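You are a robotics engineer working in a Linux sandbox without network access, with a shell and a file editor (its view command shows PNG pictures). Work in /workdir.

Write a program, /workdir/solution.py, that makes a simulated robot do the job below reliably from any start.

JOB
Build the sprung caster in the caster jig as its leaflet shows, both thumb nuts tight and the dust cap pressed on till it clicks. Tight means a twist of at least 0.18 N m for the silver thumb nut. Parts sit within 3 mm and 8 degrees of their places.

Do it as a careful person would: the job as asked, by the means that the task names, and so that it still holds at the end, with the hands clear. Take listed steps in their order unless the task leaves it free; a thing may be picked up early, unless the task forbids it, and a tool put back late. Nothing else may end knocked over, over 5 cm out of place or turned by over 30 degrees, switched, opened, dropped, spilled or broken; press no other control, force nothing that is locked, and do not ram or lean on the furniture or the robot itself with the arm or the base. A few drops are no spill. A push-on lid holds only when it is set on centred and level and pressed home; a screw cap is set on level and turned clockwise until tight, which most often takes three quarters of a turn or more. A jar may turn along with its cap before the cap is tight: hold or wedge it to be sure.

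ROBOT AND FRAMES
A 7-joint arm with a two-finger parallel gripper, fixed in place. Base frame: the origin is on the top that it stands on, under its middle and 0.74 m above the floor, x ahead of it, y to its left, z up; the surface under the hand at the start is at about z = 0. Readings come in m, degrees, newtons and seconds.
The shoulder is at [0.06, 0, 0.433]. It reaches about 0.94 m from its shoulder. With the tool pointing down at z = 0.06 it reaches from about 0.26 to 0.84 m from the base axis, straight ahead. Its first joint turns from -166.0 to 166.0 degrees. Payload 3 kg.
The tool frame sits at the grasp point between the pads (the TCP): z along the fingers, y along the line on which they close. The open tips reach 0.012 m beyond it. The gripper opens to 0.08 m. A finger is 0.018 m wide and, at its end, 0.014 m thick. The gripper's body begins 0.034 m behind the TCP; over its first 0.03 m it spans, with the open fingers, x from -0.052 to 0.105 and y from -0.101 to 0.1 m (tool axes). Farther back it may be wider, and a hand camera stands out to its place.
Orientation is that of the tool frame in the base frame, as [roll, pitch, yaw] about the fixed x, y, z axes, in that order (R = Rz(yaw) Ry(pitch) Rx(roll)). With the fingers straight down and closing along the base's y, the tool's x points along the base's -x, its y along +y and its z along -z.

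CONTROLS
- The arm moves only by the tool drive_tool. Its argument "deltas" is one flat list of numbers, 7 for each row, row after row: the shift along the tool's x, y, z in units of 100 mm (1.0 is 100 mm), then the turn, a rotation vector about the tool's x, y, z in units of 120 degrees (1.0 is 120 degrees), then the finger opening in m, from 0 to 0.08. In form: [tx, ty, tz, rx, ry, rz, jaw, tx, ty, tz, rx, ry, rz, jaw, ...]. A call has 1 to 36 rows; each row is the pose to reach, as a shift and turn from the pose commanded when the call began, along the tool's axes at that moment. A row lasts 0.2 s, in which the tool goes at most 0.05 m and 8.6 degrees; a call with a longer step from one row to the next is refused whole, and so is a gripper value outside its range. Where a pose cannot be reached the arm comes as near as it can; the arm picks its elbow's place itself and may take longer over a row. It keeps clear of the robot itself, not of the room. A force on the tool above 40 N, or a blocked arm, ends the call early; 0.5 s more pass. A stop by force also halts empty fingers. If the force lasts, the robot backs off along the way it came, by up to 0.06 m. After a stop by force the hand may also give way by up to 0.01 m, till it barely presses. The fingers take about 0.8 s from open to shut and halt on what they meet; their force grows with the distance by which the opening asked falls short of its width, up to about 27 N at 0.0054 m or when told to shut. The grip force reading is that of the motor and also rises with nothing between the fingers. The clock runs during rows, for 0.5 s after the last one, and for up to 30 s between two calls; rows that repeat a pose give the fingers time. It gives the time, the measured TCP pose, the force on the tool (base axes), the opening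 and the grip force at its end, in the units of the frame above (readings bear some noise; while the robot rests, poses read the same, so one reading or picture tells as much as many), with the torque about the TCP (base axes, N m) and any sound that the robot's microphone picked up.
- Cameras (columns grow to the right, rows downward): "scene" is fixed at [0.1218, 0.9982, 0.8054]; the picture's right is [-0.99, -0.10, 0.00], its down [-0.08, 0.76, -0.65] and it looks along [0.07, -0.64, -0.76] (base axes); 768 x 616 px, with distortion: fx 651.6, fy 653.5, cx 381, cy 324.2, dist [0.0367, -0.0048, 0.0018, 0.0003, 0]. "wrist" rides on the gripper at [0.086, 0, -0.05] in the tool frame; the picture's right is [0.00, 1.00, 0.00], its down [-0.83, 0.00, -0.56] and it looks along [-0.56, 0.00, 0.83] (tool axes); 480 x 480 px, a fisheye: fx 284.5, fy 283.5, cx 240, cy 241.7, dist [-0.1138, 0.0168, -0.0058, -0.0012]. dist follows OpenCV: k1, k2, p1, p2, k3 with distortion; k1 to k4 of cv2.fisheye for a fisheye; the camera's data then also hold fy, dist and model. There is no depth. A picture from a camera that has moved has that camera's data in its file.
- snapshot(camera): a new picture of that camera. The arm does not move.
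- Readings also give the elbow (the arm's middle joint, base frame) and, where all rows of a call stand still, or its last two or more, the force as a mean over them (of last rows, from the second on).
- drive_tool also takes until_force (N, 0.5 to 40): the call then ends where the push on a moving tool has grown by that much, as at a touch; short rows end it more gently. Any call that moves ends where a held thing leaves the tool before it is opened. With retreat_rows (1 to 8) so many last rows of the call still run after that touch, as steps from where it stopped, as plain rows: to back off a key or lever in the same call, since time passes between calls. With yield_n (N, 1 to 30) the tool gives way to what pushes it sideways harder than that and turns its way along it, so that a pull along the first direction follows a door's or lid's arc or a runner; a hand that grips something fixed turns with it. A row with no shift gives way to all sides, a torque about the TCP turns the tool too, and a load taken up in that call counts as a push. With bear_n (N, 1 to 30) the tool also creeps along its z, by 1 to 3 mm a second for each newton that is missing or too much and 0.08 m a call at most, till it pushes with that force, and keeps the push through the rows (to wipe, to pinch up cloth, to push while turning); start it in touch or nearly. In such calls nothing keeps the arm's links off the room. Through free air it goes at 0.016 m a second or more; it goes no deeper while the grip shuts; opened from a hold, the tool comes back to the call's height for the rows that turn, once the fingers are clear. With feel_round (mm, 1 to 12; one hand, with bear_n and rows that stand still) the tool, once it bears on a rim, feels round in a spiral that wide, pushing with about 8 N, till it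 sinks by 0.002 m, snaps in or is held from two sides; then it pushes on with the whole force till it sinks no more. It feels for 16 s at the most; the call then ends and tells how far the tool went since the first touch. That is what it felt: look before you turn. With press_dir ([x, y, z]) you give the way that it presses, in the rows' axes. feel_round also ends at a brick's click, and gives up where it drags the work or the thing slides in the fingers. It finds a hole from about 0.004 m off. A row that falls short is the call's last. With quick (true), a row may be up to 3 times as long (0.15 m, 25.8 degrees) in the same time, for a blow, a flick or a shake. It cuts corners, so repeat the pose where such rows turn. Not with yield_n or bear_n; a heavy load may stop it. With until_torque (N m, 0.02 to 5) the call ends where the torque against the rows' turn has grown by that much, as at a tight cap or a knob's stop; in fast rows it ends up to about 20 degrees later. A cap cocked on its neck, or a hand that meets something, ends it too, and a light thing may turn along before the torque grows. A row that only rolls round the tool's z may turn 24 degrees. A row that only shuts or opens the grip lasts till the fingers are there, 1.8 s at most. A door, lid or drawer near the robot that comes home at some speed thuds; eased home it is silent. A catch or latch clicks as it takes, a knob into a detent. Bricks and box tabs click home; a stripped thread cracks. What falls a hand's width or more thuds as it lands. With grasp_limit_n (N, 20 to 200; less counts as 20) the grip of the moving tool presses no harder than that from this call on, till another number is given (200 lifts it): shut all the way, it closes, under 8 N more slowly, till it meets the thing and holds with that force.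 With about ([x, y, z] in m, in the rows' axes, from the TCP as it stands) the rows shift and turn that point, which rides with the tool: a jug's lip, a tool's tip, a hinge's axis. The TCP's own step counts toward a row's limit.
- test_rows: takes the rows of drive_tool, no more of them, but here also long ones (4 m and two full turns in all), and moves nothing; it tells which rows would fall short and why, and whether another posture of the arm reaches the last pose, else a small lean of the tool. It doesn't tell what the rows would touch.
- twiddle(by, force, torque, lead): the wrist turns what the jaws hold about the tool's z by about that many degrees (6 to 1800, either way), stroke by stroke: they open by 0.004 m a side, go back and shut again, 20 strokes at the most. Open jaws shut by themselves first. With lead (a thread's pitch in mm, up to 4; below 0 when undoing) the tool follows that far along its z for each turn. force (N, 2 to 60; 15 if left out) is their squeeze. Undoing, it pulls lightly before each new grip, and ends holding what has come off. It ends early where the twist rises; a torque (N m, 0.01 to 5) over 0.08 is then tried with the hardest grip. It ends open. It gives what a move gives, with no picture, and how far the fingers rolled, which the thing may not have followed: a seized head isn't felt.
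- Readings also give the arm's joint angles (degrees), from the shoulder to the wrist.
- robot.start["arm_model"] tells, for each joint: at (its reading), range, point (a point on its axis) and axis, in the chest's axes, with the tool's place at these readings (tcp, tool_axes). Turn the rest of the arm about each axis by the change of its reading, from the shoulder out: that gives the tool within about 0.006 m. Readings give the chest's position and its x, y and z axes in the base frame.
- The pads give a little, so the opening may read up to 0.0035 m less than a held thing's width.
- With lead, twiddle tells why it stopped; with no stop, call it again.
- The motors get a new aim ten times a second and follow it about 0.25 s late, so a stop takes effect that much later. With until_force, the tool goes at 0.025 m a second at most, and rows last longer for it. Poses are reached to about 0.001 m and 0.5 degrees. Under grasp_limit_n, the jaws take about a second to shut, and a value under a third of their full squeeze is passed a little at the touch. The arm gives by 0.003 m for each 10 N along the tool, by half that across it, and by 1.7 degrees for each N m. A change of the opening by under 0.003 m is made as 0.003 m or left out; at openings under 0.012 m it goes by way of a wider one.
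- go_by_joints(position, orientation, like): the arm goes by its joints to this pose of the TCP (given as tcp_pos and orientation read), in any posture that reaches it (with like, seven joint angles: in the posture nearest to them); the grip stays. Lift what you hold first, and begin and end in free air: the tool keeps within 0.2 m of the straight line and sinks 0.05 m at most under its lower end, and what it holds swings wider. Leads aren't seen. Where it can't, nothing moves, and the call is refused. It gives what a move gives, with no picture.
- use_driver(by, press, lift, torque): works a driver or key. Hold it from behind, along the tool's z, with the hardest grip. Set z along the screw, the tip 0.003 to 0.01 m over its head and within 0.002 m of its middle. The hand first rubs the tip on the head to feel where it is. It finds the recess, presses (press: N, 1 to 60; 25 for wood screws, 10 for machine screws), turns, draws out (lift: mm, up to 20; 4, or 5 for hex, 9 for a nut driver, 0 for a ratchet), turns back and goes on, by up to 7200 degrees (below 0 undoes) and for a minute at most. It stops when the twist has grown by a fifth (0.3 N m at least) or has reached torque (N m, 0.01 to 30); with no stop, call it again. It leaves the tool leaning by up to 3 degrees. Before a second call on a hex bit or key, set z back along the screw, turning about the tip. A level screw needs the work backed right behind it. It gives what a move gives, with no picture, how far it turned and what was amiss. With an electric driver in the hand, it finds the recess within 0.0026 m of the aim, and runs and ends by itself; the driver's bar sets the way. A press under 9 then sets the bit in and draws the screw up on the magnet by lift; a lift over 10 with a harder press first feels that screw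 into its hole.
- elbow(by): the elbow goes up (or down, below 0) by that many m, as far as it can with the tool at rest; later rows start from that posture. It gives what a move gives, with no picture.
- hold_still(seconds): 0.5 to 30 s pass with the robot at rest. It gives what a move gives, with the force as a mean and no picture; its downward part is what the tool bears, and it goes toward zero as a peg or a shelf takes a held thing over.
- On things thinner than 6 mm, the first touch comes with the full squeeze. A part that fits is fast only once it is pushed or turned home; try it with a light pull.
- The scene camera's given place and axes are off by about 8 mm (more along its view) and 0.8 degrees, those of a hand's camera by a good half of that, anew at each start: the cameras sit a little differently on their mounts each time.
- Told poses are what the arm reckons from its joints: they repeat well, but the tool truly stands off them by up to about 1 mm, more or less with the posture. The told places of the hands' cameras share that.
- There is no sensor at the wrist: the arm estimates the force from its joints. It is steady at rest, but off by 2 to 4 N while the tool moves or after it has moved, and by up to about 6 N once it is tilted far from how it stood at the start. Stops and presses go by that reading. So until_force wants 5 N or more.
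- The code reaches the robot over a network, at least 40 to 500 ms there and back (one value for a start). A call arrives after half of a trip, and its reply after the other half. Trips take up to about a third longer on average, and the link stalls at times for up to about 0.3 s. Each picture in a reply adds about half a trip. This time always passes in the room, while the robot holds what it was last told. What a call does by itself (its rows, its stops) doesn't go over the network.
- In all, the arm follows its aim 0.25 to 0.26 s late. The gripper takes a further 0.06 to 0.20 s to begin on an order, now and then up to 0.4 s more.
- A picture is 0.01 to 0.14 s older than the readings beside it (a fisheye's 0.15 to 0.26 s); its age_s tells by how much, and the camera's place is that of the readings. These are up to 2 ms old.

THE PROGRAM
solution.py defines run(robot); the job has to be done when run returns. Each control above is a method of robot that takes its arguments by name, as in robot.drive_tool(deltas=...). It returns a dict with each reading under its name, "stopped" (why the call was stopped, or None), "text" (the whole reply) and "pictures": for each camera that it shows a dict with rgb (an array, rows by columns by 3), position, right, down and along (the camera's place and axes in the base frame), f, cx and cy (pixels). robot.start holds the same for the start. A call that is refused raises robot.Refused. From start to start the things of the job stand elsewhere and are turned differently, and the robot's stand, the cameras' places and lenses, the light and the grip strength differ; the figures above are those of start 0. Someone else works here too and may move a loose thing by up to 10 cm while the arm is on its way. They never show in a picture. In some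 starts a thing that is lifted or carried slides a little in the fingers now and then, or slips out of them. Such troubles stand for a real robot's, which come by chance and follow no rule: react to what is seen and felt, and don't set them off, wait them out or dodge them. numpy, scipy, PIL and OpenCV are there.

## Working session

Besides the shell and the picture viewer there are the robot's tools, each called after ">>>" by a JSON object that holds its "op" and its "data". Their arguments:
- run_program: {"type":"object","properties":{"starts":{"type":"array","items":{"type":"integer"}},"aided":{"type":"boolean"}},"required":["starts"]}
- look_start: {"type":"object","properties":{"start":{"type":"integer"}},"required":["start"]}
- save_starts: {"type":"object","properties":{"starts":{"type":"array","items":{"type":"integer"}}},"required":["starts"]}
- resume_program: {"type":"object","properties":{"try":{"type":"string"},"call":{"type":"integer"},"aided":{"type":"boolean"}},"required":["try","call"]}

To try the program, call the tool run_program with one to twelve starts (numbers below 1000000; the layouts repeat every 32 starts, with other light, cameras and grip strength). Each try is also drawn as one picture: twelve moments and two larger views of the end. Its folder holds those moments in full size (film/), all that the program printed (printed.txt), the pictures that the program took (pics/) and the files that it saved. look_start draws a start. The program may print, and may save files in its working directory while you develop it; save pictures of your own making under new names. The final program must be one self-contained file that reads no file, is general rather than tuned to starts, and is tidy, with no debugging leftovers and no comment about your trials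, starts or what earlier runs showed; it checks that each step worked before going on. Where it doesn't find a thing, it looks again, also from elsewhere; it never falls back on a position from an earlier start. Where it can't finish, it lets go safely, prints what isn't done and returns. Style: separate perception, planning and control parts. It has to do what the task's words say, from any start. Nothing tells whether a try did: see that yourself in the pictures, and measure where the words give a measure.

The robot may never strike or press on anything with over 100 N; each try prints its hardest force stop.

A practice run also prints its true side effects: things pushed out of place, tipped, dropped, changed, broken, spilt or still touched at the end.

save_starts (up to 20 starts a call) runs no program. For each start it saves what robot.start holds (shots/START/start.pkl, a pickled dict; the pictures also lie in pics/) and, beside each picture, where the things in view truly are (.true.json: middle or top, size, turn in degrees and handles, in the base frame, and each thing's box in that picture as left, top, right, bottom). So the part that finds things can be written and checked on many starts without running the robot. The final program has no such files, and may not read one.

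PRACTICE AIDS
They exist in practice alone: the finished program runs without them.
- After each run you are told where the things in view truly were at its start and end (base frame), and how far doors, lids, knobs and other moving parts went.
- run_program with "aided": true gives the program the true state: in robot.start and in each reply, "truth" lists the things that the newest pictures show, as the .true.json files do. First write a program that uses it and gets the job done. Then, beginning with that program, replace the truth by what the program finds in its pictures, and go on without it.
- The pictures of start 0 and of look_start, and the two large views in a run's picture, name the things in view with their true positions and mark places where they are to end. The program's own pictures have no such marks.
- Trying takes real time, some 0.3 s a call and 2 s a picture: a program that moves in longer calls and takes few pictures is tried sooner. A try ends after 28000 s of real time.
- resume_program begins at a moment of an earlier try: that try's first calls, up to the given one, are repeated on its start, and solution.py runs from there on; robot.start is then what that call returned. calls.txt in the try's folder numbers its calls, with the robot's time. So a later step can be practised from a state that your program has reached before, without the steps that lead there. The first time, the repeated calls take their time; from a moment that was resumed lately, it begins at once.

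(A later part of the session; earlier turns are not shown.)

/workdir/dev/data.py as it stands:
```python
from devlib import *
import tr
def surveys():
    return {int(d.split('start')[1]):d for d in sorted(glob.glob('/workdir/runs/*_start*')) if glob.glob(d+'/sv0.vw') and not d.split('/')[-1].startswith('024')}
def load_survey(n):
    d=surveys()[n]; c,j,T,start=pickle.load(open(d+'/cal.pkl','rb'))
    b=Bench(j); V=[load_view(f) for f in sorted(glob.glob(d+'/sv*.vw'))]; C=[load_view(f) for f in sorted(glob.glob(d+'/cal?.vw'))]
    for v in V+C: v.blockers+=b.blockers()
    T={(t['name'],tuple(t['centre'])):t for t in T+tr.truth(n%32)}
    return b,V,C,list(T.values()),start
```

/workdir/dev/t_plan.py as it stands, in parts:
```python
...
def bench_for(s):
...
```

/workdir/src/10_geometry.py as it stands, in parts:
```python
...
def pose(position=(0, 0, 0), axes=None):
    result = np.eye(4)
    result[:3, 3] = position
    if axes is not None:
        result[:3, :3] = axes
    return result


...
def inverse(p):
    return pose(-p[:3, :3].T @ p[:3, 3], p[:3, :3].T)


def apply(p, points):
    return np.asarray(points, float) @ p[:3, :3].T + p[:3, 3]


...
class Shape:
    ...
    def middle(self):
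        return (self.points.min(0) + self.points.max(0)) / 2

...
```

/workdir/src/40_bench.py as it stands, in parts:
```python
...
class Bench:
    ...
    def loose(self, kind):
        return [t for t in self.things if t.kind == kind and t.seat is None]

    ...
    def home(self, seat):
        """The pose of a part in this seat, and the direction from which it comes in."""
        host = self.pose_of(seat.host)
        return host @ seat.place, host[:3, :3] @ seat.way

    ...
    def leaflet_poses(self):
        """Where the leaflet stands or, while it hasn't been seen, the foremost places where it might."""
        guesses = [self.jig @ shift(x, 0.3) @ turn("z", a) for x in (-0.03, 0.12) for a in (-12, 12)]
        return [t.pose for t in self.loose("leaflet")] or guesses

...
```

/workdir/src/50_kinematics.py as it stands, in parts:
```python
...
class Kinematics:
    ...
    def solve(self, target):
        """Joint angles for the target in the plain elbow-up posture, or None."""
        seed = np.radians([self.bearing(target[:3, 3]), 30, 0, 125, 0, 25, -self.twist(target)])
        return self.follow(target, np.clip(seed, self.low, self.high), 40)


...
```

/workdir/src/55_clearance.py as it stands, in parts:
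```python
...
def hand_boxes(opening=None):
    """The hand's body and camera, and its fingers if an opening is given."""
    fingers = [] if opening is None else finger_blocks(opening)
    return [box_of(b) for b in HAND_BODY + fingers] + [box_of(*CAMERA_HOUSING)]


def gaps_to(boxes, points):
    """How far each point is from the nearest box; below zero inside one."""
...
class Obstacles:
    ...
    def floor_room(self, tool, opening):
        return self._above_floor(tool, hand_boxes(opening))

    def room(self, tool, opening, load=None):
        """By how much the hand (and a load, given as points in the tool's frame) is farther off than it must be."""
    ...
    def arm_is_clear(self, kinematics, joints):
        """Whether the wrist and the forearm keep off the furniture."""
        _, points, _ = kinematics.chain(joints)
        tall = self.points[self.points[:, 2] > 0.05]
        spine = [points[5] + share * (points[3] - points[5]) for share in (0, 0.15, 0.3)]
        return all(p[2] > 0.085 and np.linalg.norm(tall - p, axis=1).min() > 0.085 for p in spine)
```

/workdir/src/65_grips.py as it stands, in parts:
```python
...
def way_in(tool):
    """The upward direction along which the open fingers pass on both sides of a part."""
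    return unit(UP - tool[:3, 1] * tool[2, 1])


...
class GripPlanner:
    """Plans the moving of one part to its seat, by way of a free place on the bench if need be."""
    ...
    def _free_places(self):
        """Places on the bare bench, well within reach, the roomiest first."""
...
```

```bash
cd /workdir/dev; cat > t_why.py <<'E'
import sys; a=sys.argv[1:]; sys.argv=sys.argv[:1]
from t_plan import *
from collections import Counter
def culprit(ob,tool,opening):
    b=ob.bench; G=[('fixture',apply(b.jig,FIXTURE_POINTS),.008),('stand',STAND_POINTS,.008),('jig',apply(b.jig,SHAPES['jig'].points),.0015)]
    G+=[('leaflet',apply(w,LEAFLET_POINTS),.015) for w in b.leaflet_poses()]
    G+=[(t.kind,apply(t.pose,t.shape.points),.002) for t in b.things if t.kind!='leaflet' and t is not ob.skip]
    r=[(ob.floor_room(tool,opening),'floor')]+[((gaps_to(hand_boxes(opening),apply(inverse(tool),p))-g).min(),n) for n,p,g in G]
    return min(r)
for arg in a:
    s,name=arg.split(':'); b,router=bench_for(int(s))
    for seat in SEATS:
        th=b.loose(seat.kind)[0]
        if seat.name.replace(' ','_')==name: break
        th.pose=b.home(seat)[0]; th.seat=seat
    P=GripPlanner(router,b,th,seat); ob=P.obstacles; ob.skip=th; C=Counter(); best={}; ok=[]
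    for cost,i,g in P.options:
        T=P.poses[i]@g.tool; w=way_in(T); path=[pose(w*d)@T for d in (0,.025,.05)]
        reach=[router.kinematics.solve(p) for p in (path[0],path[-1])]
        if any(j is None for j in reach): C['unreach']+=1; continue
        if not all(ob.arm_is_clear(router.kinematics,j) for j in reach): C['arm']+=1; continue
        if min(ob.room(p,g.wide) for p in path)>=0: ok.append(g); continue
        r,n=min(culprit(ob,p,g.wide) for p in path); C[n]+=1; best[n]=max(best.get(n,-9),round(r*1000,1))
    print(arg,'jigxy',(apply(inverse(b.jig),th.middle)*1000).round(),'r %.2f'%np.linalg.norm(th.middle[:2]),dict(C),{k:float(v) for k,v in best.items()},'OK',sorted({g.style[1] for g in ok}),'places',len(P._free_places()),flush=True)
E
(python3 t_why.py 0:axle_nut 2:axle_nut 3:axle_nut 15:pivot_nut 27:axle_nut 17:axle_nut 6:wheel 6:bumper 6:barrel 8:studded_leg 14:studded_leg 9:barrel 9:dust_cap 12:crown 12:barrel > /tmp/a.txt 2>&1 & python3 t_why.py 11:plain_leg 17:plain_leg 18:plain_leg 21:plain_leg 24:plain_leg 30:plain_leg 26:plain_leg 26:dust_cap 22:dust_cap 20:dust_cap 19:barrel 19:bumper 18:bumper 15:lower_bearing 15:bumper 31:barrel > /tmp/b.txt 2>&1; wait); cat /tmp/a.txt /tmp/b.txt
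```

```text
Still running in the background as job /tmp/bash_jobs.1000/da809be2a061 (pid 3980).
```

```bash
cat /tmp/bash_jobs.1000/da809be2a061/stdout | cut -c1-330
```

```text
0:axle_nut jigxy [106. -27.   8.] r 0.37 {'crown': 133, 'floor': 269, 'plain leg': 23, 'unreach': 155, 'studded leg': 11, 'bumper': 10, 'arm': 22, 'stand': 1} {'crown': -9.0, 'floor': -9.0, 'plain leg': -9.0, 'studded leg': -9.0, 'bumper': -9.0, 'stand': -9.0} OK [] places 12
2:axle_nut jigxy [-302. -101.    8.] r 0.26 {'unreach': 263, 'arm': 156, 'stand': 86, 'floor': 108, 'wide board': 11} {'stand': -7.1, 'floor': -1.9, 'wide board': -3.5} OK [] places 12
3:axle_nut jigxy [-357.  104.    8.] r 0.89 {'unreach': 578, 'fixture': 27, 'floor': 19} {'fixture': -3.7, 'floor': -9.0} OK [] places 12
15:pivot_nut jigxy [181. 206.   8.] r 0.83 {'unreach': 434, 'leaflet': 142, 'arm': 41, 'floor': 7} {'leaflet': -9.0, 'floor': -9.0} OK [] places 12
27:axle_nut jigxy [ 69. 189.   8.] r 0.58 {'leaflet': 389, 'unreach': 72, 'arm': 148, 'floor': 15} {'leaflet': -9.0, 'floor': -9.0} OK [] places 12
17:axle_nut jigxy [-361.  119.    8.] r 0.86 {'unreach': 567, 'fixture': 35, 'floor': 17, 'arm': 5} {'fixture': -9.0, 'floor': -9.0} OK [] places 12
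6:wheel jigxy [-132.  186.   15.] r 0.66 {'leaflet': 766, 'arm': 204, 'unreach': 204, 'floor': 30, 'fixture': 44} {'leaflet': -9.0, 'floor': -9.0, 'fixture': -9.0} OK [] places 12
6:bumper jigxy [102. -36.  20.] r 0.34 {'crown': 281, 'floor': 381, 'studded leg': 131, 'unreach': 341, 'arm': 104, 'plain leg': 1, 'wheel': 8, 'jig': 1} {'crown': -0.6, 'floor': -7.8, 'studded leg': -8.2, 'plain leg': -9.0, 'wheel': -4.1, 'jig': -7.0} OK [] places 12
6:barrel jigxy [190. 165.  26.] r 0.47 {'leaflet': 256, 'unreach': 16, 'arm': 32, 'floor': 8} {'leaflet': -9.0, 'floor': -9.0} OK [] places 12
8:studded_leg jigxy [-397.   66.   32.] r 0.33 {'stand': 10, 'fixture': 55, 'unreach': 12} {'stand': -9.0, 'fixture': -9.0} OK [] places 12
14:studded_leg jigxy [-186.  186.   32.] r 0.56 {'fixture': 61, 'unreach': 12, 'leaflet': 4} {'fixture': -8.4, 'leaflet': -9.0} OK [] places 12
9:barrel jigxy [200. 197.  26.] r 0.46 {'leaflet': 128, 'fixture': 32, 'floor': 60, 'arm': 64, 'unreach': 28} {'leaflet': -3.8, 'fixture': -9.0, 'floor': -1.6} OK [] places 12
9:dust_cap jigxy [259. 199.  26.] r 0.43 {'fixture': 24, 'leaflet': 46, 'arm': 54, 'unreach': 8, 'floor': 24} {'fixture': -7.8, 'leaflet': -4.1, 'floor': -1.6} OK [] places 12
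12:crown jigxy [213. 137.  30.] r 0.84 {'leaflet': 16, 'unreach': 16, 'arm': 4} {'leaflet': -9.0} OK [] places 12
12:barrel jigxy [144. 196.  26.] r 0.81 {'leaflet': 112, 'unreach': 176, 'arm': 24} {'leaflet': -9.0} OK [] places 12
11:plain_leg jigxy [308. -43.  21.] r 0.26 {'unreach': 16, 'arm': 20, 'stand': 4, 'floor': 2} {'stand': -9.0, 'floor': -9.0} OK [] places 12
17:plain_leg jigxy [306. -70.  21.] r 0.23 {'unreach': 20, 'arm': 16, 'stand': 6} {'stand': -9.0} OK [] places 12
18:plain_leg jigxy [250. -24.  21.] r 0.29 {'unreach': 12, 'arm': 16, 'stand': 12, 'floor': 2} {'stand': -9.0, 'floor': -9.0} OK [] places 12
21:plain_leg jigxy [291. -64.  21.] r 0.21 {'unreach': 20, 'arm': 16, 'stand': 4, 'floor': 2} {'stand': -9.0, 'floor': -9.0} OK [] places 12
24:plain_leg jigxy [269. -61.  21.] r 0.23 {'unreach': 20, 'arm': 18, 'stand': 4} {'stand': -9.0} OK [] places 12
30:plain_leg jigxy [238. -57.  21.] r 0.27 {'unreach': 22, 'arm': 4, 'stand': 12, 'nut': 2, 'floor': 2} {'stand': -9.0, 'nut': -9.0, 'floor': -9.0} OK [] places 12
26:plain_leg jigxy [ 294. -105.   21.] r 0.82 {'crown': 22, 'unreach': 18, 'floor': 2} {'crown': -3.8, 'floor': -9.0} OK [] places 12
26:dust_cap jigxy [345.  30.  26.] r 0.90 {'unreach': 154, 'crown': 2} {'crown': -9.0} OK [] places 12
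22:dust_cap jigxy [304.  51.  26.] r 0.90 {'unreach': 149, 'floor': 3, 'arm': 4} {'floor': -5.3} OK [] places 12
20:dust_cap jigxy [313. 119.  26.] r 0.40 {'fixture': 90, 'unreach': 22, 'narrow board': 2, 'floor': 38, 'arm': 4} {'fixture': -0.1, 'narrow board': -2.3, 'floor': -4.0} OK [] places 12
19:barrel jigxy [132. 128.  26.] r 0.48 {'leaflet': 216, 'floor': 22, 'unreach': 28, 'crown': 26, 'plain leg': 4, 'nut': 6, 'arm': 8, 'fixture': 2} {'leaflet': -4.6, 'floor': -5.9, 'crown': -9.0, 'plain leg': -9.0, 'nut': -9.0, 'fixture': -9.0} OK [] places 12
19:bumper jigxy [-370.  127.   20.] r 0.86 {'unreach': 1118, 'fixture': 102, 'floor': 26, 'arm': 2} {'fixture': -5.1, 'floor': -9.0} OK [] places 12
18:bumper jigxy [-212.  136.    9.] r 0.73 {'fixture': 121, 'floor': 82, 'wide board': 5, 'unreach': 88, 'arm': 16} {'fixture': -9.0, 'floor': -4.6, 'wide board': -2.5} OK [] places 12
15:lower_bearing jigxy [-339.  111.   22.] r 0.41 {'fixture': 426, 'unreach': 141, 'arm': 29, 'floor': 20, 'leaflet': 8} {'fixture': -9.0, 'floor': -9.0, 'leaflet': -9.0} OK [] places 12
15:bumper jigxy [-147.  209.   20.] r 0.59 {'leaflet': 759, 'arm': 285, 'unreach': 162, 'floor': 35, 'fixture': 7} {'leaflet': -9.0, 'floor': -9.0, 'fixture': -9.0} OK [] places 12
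31:barrel jigxy [280. 131.  26.] r 0.43 {'leaflet': 166, 'fixture': 84, 'unreach': 40, 'floor': 14, 'arm': 8} {'leaflet': -9.0, 'fixture': -9.0, 'floor': -9.0} OK [] places 12
```

```bash
cd /workdir; wc -l src/*; ls dev; ls runs | tail -30
```

```text
  222 src/10_geometry.py
  175 src/15_models.py
  186 src/20_view.py
   37 src/25_hand_view.py
   71 src/30_plan_view.py
  103 src/40_bench.py
  195 src/42_finding.py
   35 src/45_seats.py
   73 src/50_kinematics.py
   73 src/55_clearance.py
  130 src/60_routes.py
  190 src/65_grips.py
   85 src/70_arm.py
   82 src/75_rig.py
 1657 total
__pycache__
ba_jig.py
ba_parts.py
base.py
cal3.pkl
data.py
devlib.py
exp1.py
exp2.py
furn.py
furn2.py
harness.py
jigs.pkl
jigs.py
lib.py
m0.png
m1.png
m2.png
m3.png
mont.py
rect.py
show.py
src_v0
t_plan.py
t_survey.py
t_why.py
tr.py
v.png
v2.png
013_start10
014_start10
015_start10
016_start10
017_start10
018_start10
019_start10
020_start10
021_start10
022_start10
023_start10
024_start100
024_start101
025_start100
025_start101
026_start103
026_start109
026_start110
026_start114
026_start117
026_start118
026_start120
026_start122
026_start125
026_start126
026_start97
026_start99
027_start109
028_start109
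029_start109
```

```bash
cd /workdir; cat src/10_geometry.py src/15_models.py
```

```text
from functools import lru_cache
from itertools import islice

import cv2
import numpy as np
from scipy import ndimage
from scipy.optimize import least_squares
from scipy.spatial import ConvexHull, cKDTree
from scipy.spatial.transform import Rotation

MM = 0.001
UP = np.array([0.0, 0.0, 1.0])


# =============================================================================
# Geometry: poses are 4 x 4 matrices, lengths are metres, angles are degrees
# =============================================================================

def unit(v):
    v = np.asarray(v, float)
    return v / (np.linalg.norm(v, axis=-1, keepdims=True) + 1e-12)


def pose(position=(0, 0, 0), axes=None):
    result = np.eye(4)
    result[:3, 3] = position
    if axes is not None:
        result[:3, :3] = axes
    return result


def shift(x=0.0, y=0.0, z=0.0):
    return pose((x, y, z))


def turn(axis, degrees):
    """A turn about "x", "y", "z" or about a vector."""
    axis = np.eye(3)["xyz".index(axis)] if isinstance(axis, str) else unit(axis)
    return pose(axes=cv2.Rodrigues(axis * np.radians(degrees))[0])


def nudge(six):
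    """The pose of a shift (m) and a rotation vector (radians)."""
    return pose(six[:3], cv2.Rodrigues(np.array(six[3:6], float))[0])


def inverse(p):
    return pose(-p[:3, :3].T @ p[:3, 3], p[:3, :3].T)


def apply(p, points):
    return np.asarray(points, float) @ p[:3, :3].T + p[:3, 3]


def rotation_vector(p):
    return Rotation.from_matrix(p[:3, :3]).as_rotvec(degrees=True)


def angle_between(a, b):
    return float(np.degrees(np.arccos(np.clip(unit(a) @ unit(b), -1, 1))))


def heading(v):
    return float(np.degrees(np.arctan2(v[1], v[0])))


def distance(a, b):
    return float(np.linalg.norm(np.asarray(a) - np.asarray(b)))


def frame(position, z, x_hint=(1.0, 0.013, 0.007)):
    """The pose with this z axis whose x axis is nearest to the hint."""
    z = unit(z)
    y = unit(np.cross(z, x_hint))
    return pose(position, np.column_stack([np.cross(y, z), y, z]))


def turn_onto(a, b):
    """The shortest turn that brings direction a onto direction b."""
    return turn(np.cross(a, b) + 1e-9 * np.cross(a, (0.3, 0.5, 0.1)), angle_between(a, b))


def turned_about(point, rotation, where):
    """The pose after a turn, given in the base axes, about that point."""
    return pose(point) @ rotation @ pose(-np.asarray(point)) @ where


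def between(a, b, share):
    """The pose that share of the way from a to b."""
    rotation = np.radians(rotation_vector(inverse(a) @ b)) * share
    return pose(a[:3, 3] + share * (b[:3, 3] - a[:3, 3]), a[:3, :3] @ cv2.Rodrigues(rotation)[0])


def circle(radius, centre=(0, 0), count=24):
    a = 2 * np.pi * np.arange(count) / count
    return np.column_stack([np.cos(a), np.sin(a)]) * radius + centre


def divided(corners, counts):
    """A closed outline with each side cut into that many pieces."""
    corners = np.asarray(corners, float)
    counts = np.resize(counts, len(corners))
    sides = zip(corners, np.roll(corners, -1, 0), counts)
    return np.vstack([np.linspace(a, b, n, endpoint=False) for a, b, n in sides])


def rectangle(x0, x1, y0, y1, counts=(4, 4)):
    return divided([(x0, y0), (x1, y0), (x1, y1), (x0, y1)], counts)


def belt(discs, arc_count=8, side_count=10):
    """The outline of a belt drawn round discs (x, y, radius), listed anticlockwise."""
    discs = np.asarray(discs, float)
    step = np.roll(discs, -1, 0) - discs
    leaving = np.arctan2(step[:, 1], step[:, 0]) - np.arccos(-step[:, 2] / np.hypot(step[:, 0], step[:, 1]))
    corners = []
    for disc, first, last in zip(discs, np.roll(leaving, 1), leaving):
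        a = np.linspace(first, first + (last - first) % (2 * np.pi), arc_count + 1)
        corners.append(disc[:2] + disc[2] * np.column_stack([np.cos(a), np.sin(a)]))
    return divided(np.vstack(corners), [1] * arc_count + [side_count])


class Shape:
    """A rigid thing as convex bodies and edge pieces; it is built in millimetres."""

    def __init__(self):
        self.points = np.zeros((0, 3))
        self.spans = np.zeros((0, 3))
        self.faces = np.zeros((0, 2, 3))
        self.outline_weight = np.zeros(0)
        self.crease_weight = np.zeros(0)
        self.bodies = []

    def _add_edges(self, start, end, face_a, face_b, outline, crease):
        start, end, face_a, face_b = (v.reshape(-1, 3) for v in (start, end, face_a, face_b))
        self.points = np.vstack([self.points, (start + end) / 2])
        self.spans = np.vstack([self.spans, end - start])
        self.faces = np.vstack([self.faces, np.stack([face_a, face_b], 1)])
        self.outline_weight = np.append(self.outline_weight, np.full(len(start), outline))
        self.crease_weight = np.append(self.crease_weight, np.resize(crease, len(start)))

    def _add_body(self, rings, creases, at, weight):
        rings = apply(np.eye(4) if at is None else at, np.asarray(rings) * MM)
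        ahead = np.roll(rings, -1, 1)
        sides = unit(np.cross(ahead[:-1] - rings[:-1], rings[1:] - rings[:-1]))
        axis = np.broadcast_to(UP if at is None else at[:3, 2], sides[:1].shape)
        faces = np.concatenate([-axis, sides, axis])
        self._add_edges(rings, ahead, faces[:-1], faces[1:], weight, weight * np.repeat(creases, rings.shape[1]))
        behind = np.roll(sides, 1, 1)
        sharp = (sides * behind).sum(-1).ravel() < 0.5
        self._add_edges(rings[:-1], rings[1:], sides, behind, weight, weight * 0.5 * sharp)
        anchors = np.concatenate([rings, rings[-1:]])
        planes = np.concatenate([faces, (faces * anchors).sum(-1, keepdims=True)], -1).reshape(-1, 4)
        corners = rings.reshape(-1, 3)
        self.bodies.append((np.unique(planes.round(6), axis=0), corners))
        return self

    def prism(self, outline, bottom, top, at=None, weight=1.0, creases=(0.3, 0.7), layers=1):
        heights = np.linspace(bottom, top, layers + 1)
        rings = [np.column_stack([outline, np.full(len(outline), z)]) for z in heights]
        return self._add_body(rings, [creases[0]] + [0] * (layers - 1) + [creases[1]], at, weight)

    def lathe(self, profile, centre=(0, 0), at=None, weight=1.0, count=24):
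        """A round body; each entry of the profile is (radius, height, how plainly that ring shows)."""
        rings = [np.column_stack([circle(r, centre, count), np.full(count, z)]) for r, z, _ in profile]
        return self._add_body(rings, [entry[2] for entry in profile], at, weight)

    def mark(self, outline, height, facing=1, at=None, weight=1.0):
        """A line on a flat face: the rim of a hole or a change of colour."""
        at = np.eye(4) if at is None else at
        ring = apply(at, np.column_stack([outline, np.full(len(outline), height)]) * MM)
        face = np.broadcast_to(facing * at[:3, 2], ring.shape)
        self._add_edges(ring, np.roll(ring, -1, 0), face, face, 0.0, weight)
        return self

    def add(self, other, at):
        """Take in another shape at that pose."""
        self.points = np.vstack([self.points, apply(at, other.points)])
        self.spans = np.vstack([self.spans, other.spans @ at[:3, :3].T])
        self.faces = np.vstack([self.faces, other.faces @ at[:3, :3].T])
        self.outline_weight = np.append(self.outline_weight, other.outline_weight)
        self.crease_weight = np.append(self.crease_weight, other.crease_weight)
        for planes, corners in other.bodies:
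            normals = planes[:, :3] @ at[:3, :3].T
            self.bodies.append((np.column_stack([normals, planes[:, 3] + normals @ at[:3, 3]]), apply(at, corners)))
        return self

    def corners(self):
        return np.vstack([corners for _, corners in self.bodies])

    @property
    def middle(self):
        return (self.points.min(0) + self.points.max(0)) / 2

    @property
    def radius(self):
        return float(np.linalg.norm(self.points - self.middle, axis=1).max())

    def contains(self, point):
        return any((planes[:, :3] @ point <= planes[:, 3]).all() for planes, _ in self.bodies)

    def hides(self, points, eye, skin=0.25 * MM):
        """Which of the points lie behind or inside a body, seen from the eye (all in this shape's frame)."""
        hidden = np.zeros(len(points), bool)
        sight = eye - points
        for planes, _ in self.bodies:
            room = planes[:, 3] - skin - points @ planes[:, :3].T
            rate = sight @ planes[:, :3].T
            crossing = room / np.where(np.abs(rate) < 1e-12, 1e-12, rate)
            enters = np.where(rate < 0, crossing, 0).max(1)
            leaves = np.where(rate >= 0, crossing, 1).min(1)
            hidden |= leaves > np.maximum(enters, 0)
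        return hidden

    def visible(self, eye):
        """The edge pieces that show from the eye, and their weights."""
        facing = np.einsum("nkj,nj->nk", self.faces, unit(eye - self.points))
        is_outline = (facing[:, 0] > 0) != (facing[:, 1] > 0)
        weight = np.where(is_outline, self.outline_weight, self.crease_weight * (facing.min(1) > 0.12))
        index = np.flatnonzero(weight > 0)
        index = index[~self.hides(self.points[index], eye)]
        return index, weight[index]


# =============================================================================
# What the things look like (millimetres; round parts have their axis along z)
# =============================================================================

JIG_TOP = 28.0
AXLE, PIVOT, PIN = (0.0, 0.0), (62.0, 18.0), (68.0, -9.0)
STUD_TOP, PIN_TOP, STEM_HEIGHT, STEM_ROOT, STEM_TIP = 63.0, 51.5, 20.0, 43.0, 89.0
ALONG_X = turn("y", 90)


def rod(radius, bottom, top, chamfer, pieces=8):
    return [(radius, z, 0) for z in np.linspace(bottom, top - chamfer, pieces + 1)] + [(radius - chamfer, top, 0.7)]


def jig_shape():
    shape = Shape().prism(rectangle(-75.8, 75.8, -55.7, 55.7, (24, 18)), 0, JIG_TOP, weight=0.4, creases=(0, 0.7))
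    pins = [(-44.5, 17.0, 9), (-44.5, -19.8, 9), (26.7, 37.7, 9), (38.0, -29.0, 9), (54.7, -13.2, 9),
            (67.3, 37.2, 22), (67.3, -4.1, 22)]
    for x, y, height in pins:
        top = JIG_TOP + height
        profile = [(5.1, JIG_TOP, 0), (5.1, (JIG_TOP + top - 3.8) / 2, 0), (5.1, top - 3.8, 0), (3.3, top, 0.7)]
        shape.lathe(profile, (x, y), count=16)
    shape.prism(rectangle(60.3, 73.3, 3.6, 29.6, (4, 8)), JIG_TOP, JIG_TOP + 5.8)
    shape.prism(rectangle(-36.7, 33.7, -52.5, -40.0, (20, 4)), JIG_TOP - 0.1, JIG_TOP, weight=0.7, creases=(0, 1))
    for corner in rectangle(-67.3, 67.3, -47.4, 47.4, (1, 1)):
        shape.mark(circle(5.2, corner, 12), JIG_TOP, weight=0.5)
    return shape


def plate_shape():
    shape = Shape().prism(belt([(*AXLE, 16.8), (*PIN, 12.7), (*PIVOT, 15.8)]), 0, 6)
    return shape.mark(circle(6.1, (34.0, 3.0)), 6).mark(circle(6.1, (34.0, 3.0)), 0, -1)


def studded_leg_shape():
    shape = plate_shape()
    for centre, radius, top in ((AXLE, 3.85, STUD_TOP), (PIVOT, 3.85, STUD_TOP), (PIN, 2.9, PIN_TOP)):
        shape.lathe(rod(radius, 6, top, 0.7), centre, count=16)
    return shape


def plain_leg_shape():
    shape = plate_shape()
    for centre, radius in ((AXLE, 4.0), (PIVOT, 4.0), (PIN, 3.1)):
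        shape.mark(circle(radius, centre, 16), 6).mark(circle(radius, centre, 16), 0, -1)
    return shape


def crown_shape():
    nose = circle(15, count=24)[6:19]
    outline = divided(np.vstack([nose, [(STEM_ROOT, -15), (STEM_ROOT, 15)]]), [1] * 12 + [10, 8, 10])
    shape = Shape().prism(outline, 0, 40, layers=6).mark(circle(4.1, count=16), 40).mark(circle(4.1, count=16), 0, -1)
    return shape.lathe(rod(5.2, STEM_ROOT, STEM_TIP, 1), (-STEM_HEIGHT, 0), at=ALONG_X, count=16)


def round_shape(profile, rings, open_top=True, count=24):
    """A round part, centred on its middle, with rings that show on its flat ends."""
    shape = Shape().lathe(profile, count=count)
    for radius, weight in rings:
        shape.mark(circle(radius, count=count), profile[0][1], -1, weight=weight)
        if open_top:
            shape.mark(circle(radius, count=count), profile[-1][1], weight=weight)
    return shape


def tube_profile(radius, length, pieces=2):
    heights = np.linspace(-length / 2, length / 2, pieces + 1)
    return [(radius, z, 0.6 * (abs(z) == length / 2)) for z in heights]


def nut_shape():
    shape = Shape().lathe([(7.3, -8, 0.5), (7.3, -5, 0), (7.3, -2, 0.3)])
    shape.lathe([(11.8, -2, 0.3), (12.6, -1.2, 0.3), (12.6, 3, 0), (12.6, 7.2, 0.3), (11.8, 8, 0.5)])
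    return shape.mark(circle(4.2), 8).mark(circle(4.2), -8, -1)


def wheel_shape():
    half = [(21.7, 15), (25.6, 12), (28.2, 7)]
    profile = [(r, -z, 0) for r, z in half] + [(28.7, 0, 0)] + [(r, z, 0) for r, z in half[::-1]]
    return round_shape(profile, [(17.3, 1), (10.9, 1)], count=32)


def board_shape(length, width, rails, pegs):
    shape = Shape().prism(rectangle(-length / 2, length / 2, -width / 2, width / 2, (24, 24)), 0, 10, creases=(0.3, 0.5))
    for x0, x1, y0, y1, top in rails:
        shape.prism(rectangle(x0, x1, y0, y1, (int(x1 - x0) // 4, int(y1 - y0) // 4)), 10, top, weight=0.2)
    for centre in pegs:
        shape.lathe([(6, 10, 0), (6, 18, 0.5)], centre, weight=0.5, count=12)
        shape.lathe([(2.6, 18, 0), (2.6, 23, 0.5)], centre, weight=0.3, count=8)
    return shape


CAP_PROFILE = [(15.1, -9, 0.4), (15.6, -8.5, 0), (15.6, -1, 0), (15.6, 5.7, 0), (14.6, 8, 0), (12.3, 9, 0.1)]
SHAPES = {
    "jig": jig_shape(),
    "studded leg": studded_leg_shape(),
    "plain leg": plain_leg_shape(),
    "crown": crown_shape(),
    "spacer": round_shape(tube_profile(7.1, 7.8), [(4.3, 1)]),
    "bearing": round_shape(tube_profile(10.6, 7.2), [(4.1, 0.6), (6.1, 1), (9.2, 1)]),
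    "tube": round_shape(tube_profile(6.25, 9.8), [(4.1, 0.4)]),
    "wheel": wheel_shape(),
    "bumper": round_shape(tube_profile(10.6, 38.6, 8), [(3.2, 1)]),
    "nut": nut_shape(),
    "barrel": round_shape(tube_profile(15.7, 35.6, 8), [(5.4, 1)]),
    "cap": round_shape(CAP_PROFILE, [(5.9, 0.4)], open_top=False),
    "wide board": board_shape(209.4, 229.4, [(-79, -71, -105, -45, 18), (-17, -9, -105, -45, 18)],
                              [(-80, 70), (-25, 70), (-80, 0), (-25, 0), (62, -80), (12, 36)]),
    "narrow board": board_shape(169.4, 229.4, [(-24, -16, -105, -45, 18), (16, 24, -105, -45, 18)]
                                + [(x0, x1, y, y + 4, 14) for x0, x1 in ((-72, -36), (-4, 14)) for y in (60, 86)], [(62, 90)]),
}

ROUND = ("spacer", "bearing", "tube", "wheel", "bumper", "nut", "barrel", "cap")
END_FOR_END = {kind: turn("x", 180) for kind in ("spacer", "tube", "wheel", "bumper", "barrel")}
END_FOR_END["crown"] = shift(z=0.04) @ turn("x", 180)
RESTING_TILTS = {kind: (0, 53, 90, 180) if kind == "nut" else (0, 90, 180) for kind in ROUND}
BALANCE_POINT = {"studded leg": (39, 4, 11), "plain leg": (37, 3, 3), "crown": (19, 0, 20)}


def alike_poses(kind, where):
    """The poses in which the part looks and fits the same; a round part's y axis is made level."""
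    poses = [where] + ([where @ END_FOR_END[kind]] if kind in END_FOR_END else [])
    return [frame(p[:3, 3], p[:3, 2], UP + (0.001, 0, 0)) for p in poses] if kind in ROUND else poses


BENCH_FRONT = -0.39
LEAFLET_LEAN = 58.6
SHAPES["leaflet"] = Shape().prism(rectangle(-210, 210, 0, 305, (30, 24)), -2, 0, creases=(0, 0),
                                  at=shift(y=-0.0965, z=0.002) @ turn("x", LEAFLET_LEAN))

# Blocks are (x0, x1, y0, y1, z0, z1). What is bolted to the bench with the jig is given in the jig's frame,
# the robot's own stand in the base frame and the hand in the tool's frame.
FIXTURES = [(-538, -237, 148, 487, 0, 102), (345, 572, 166, 446, 0, 18), (345, 560, 180, 215, 0, 205),
            (375, 545, 210, 400, 0, 125), (-656, -463, -99, 133, 0, 11), (-656, -488, -85, 125, 0, 26),
            (-520, -482, 85, 122, 0, 56), (-640, -560, 20, 125, 0, 75)]
WALLS = [(-700, 620, 505, 515, 0, 600), (612, 622, -450, 505, 0, 600)]
STAND = [(-210, 152, -133, 220, 58, 102), (-110, 110, -110, 110, 0, 58), (-90, 140, -75, 90, 100, 400)]
HAND_BODY = [(-23, 23, -101, 101, -100, -34), (-53, -23, -17, 17, -90, -36), (23, 80, -8, 8, -100, -66),
             (-47, 47, -47, 47, -270, -100), (-36, 36, -96, 102, -165, -100)]
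CAMERA_HOUSING = ((-16, 16, -16, 16, -28, 0), shift(0.086, 0, -0.05) @ turn("y", -34.2))
FINGER = [(-9.3, 9.3, 0, 14.5, -9, 12), (-10, 10, 3, 21, -18, -9), (-11, 11, 6, 28, -34, -18)]


def finger_blocks(opening):
    half = opening / MM / 2
    return [(x0, x1, *sorted((side * (half + y0), side * (half + y1))), z0, z1)
            for x0, x1, y0, y1, z0, z1 in FINGER for side in (-1, 1)]


def block_shape(blocks):
    shape = Shape()
    for x0, x1, y0, y1, z0, z1 in blocks:
        shape.prism(rectangle(x0, x1, y0, y1, (1, 1)), z0, z1)
    return shape


def block_surface(block, spacing):
    """Points all over a block's faces, in metres."""
    ticks = [np.linspace(a, b, int((b - a) / spacing) + 2) for a, b in np.reshape(block, (3, 2))]
    grid = np.stack(np.meshgrid(*ticks, indexing="ij"), -1)
    outer = np.ones(grid.shape[:3], bool)
    outer[1:-1, 1:-1, 1:-1] = False
    return grid[outer] * MM


# Where the kitting boards hold their parts, in the board's frame.
KIT = {
    "wide board": [("spacer", shift(-0.080, 0, 0.022)), ("spacer", shift(-0.025, 0, 0.022)),
                   ("bearing", shift(-0.080, 0.070, 0.0215)), ("bearing", shift(-0.025, 0.070, 0.0215)),
                   ("tube", shift(0.062, -0.080, 0.023))],
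    "narrow board": [("plain leg", shift(-0.0325, -0.0745, 0.018)), ("crown", shift(-0.040, 0, 0.010)),
                     ("barrel", shift(-0.054, 0.075, 0.0256) @ ALONG_X), ("cap", shift(0.005, 0.075, 0.0256) @ ALONG_X)],
}
```

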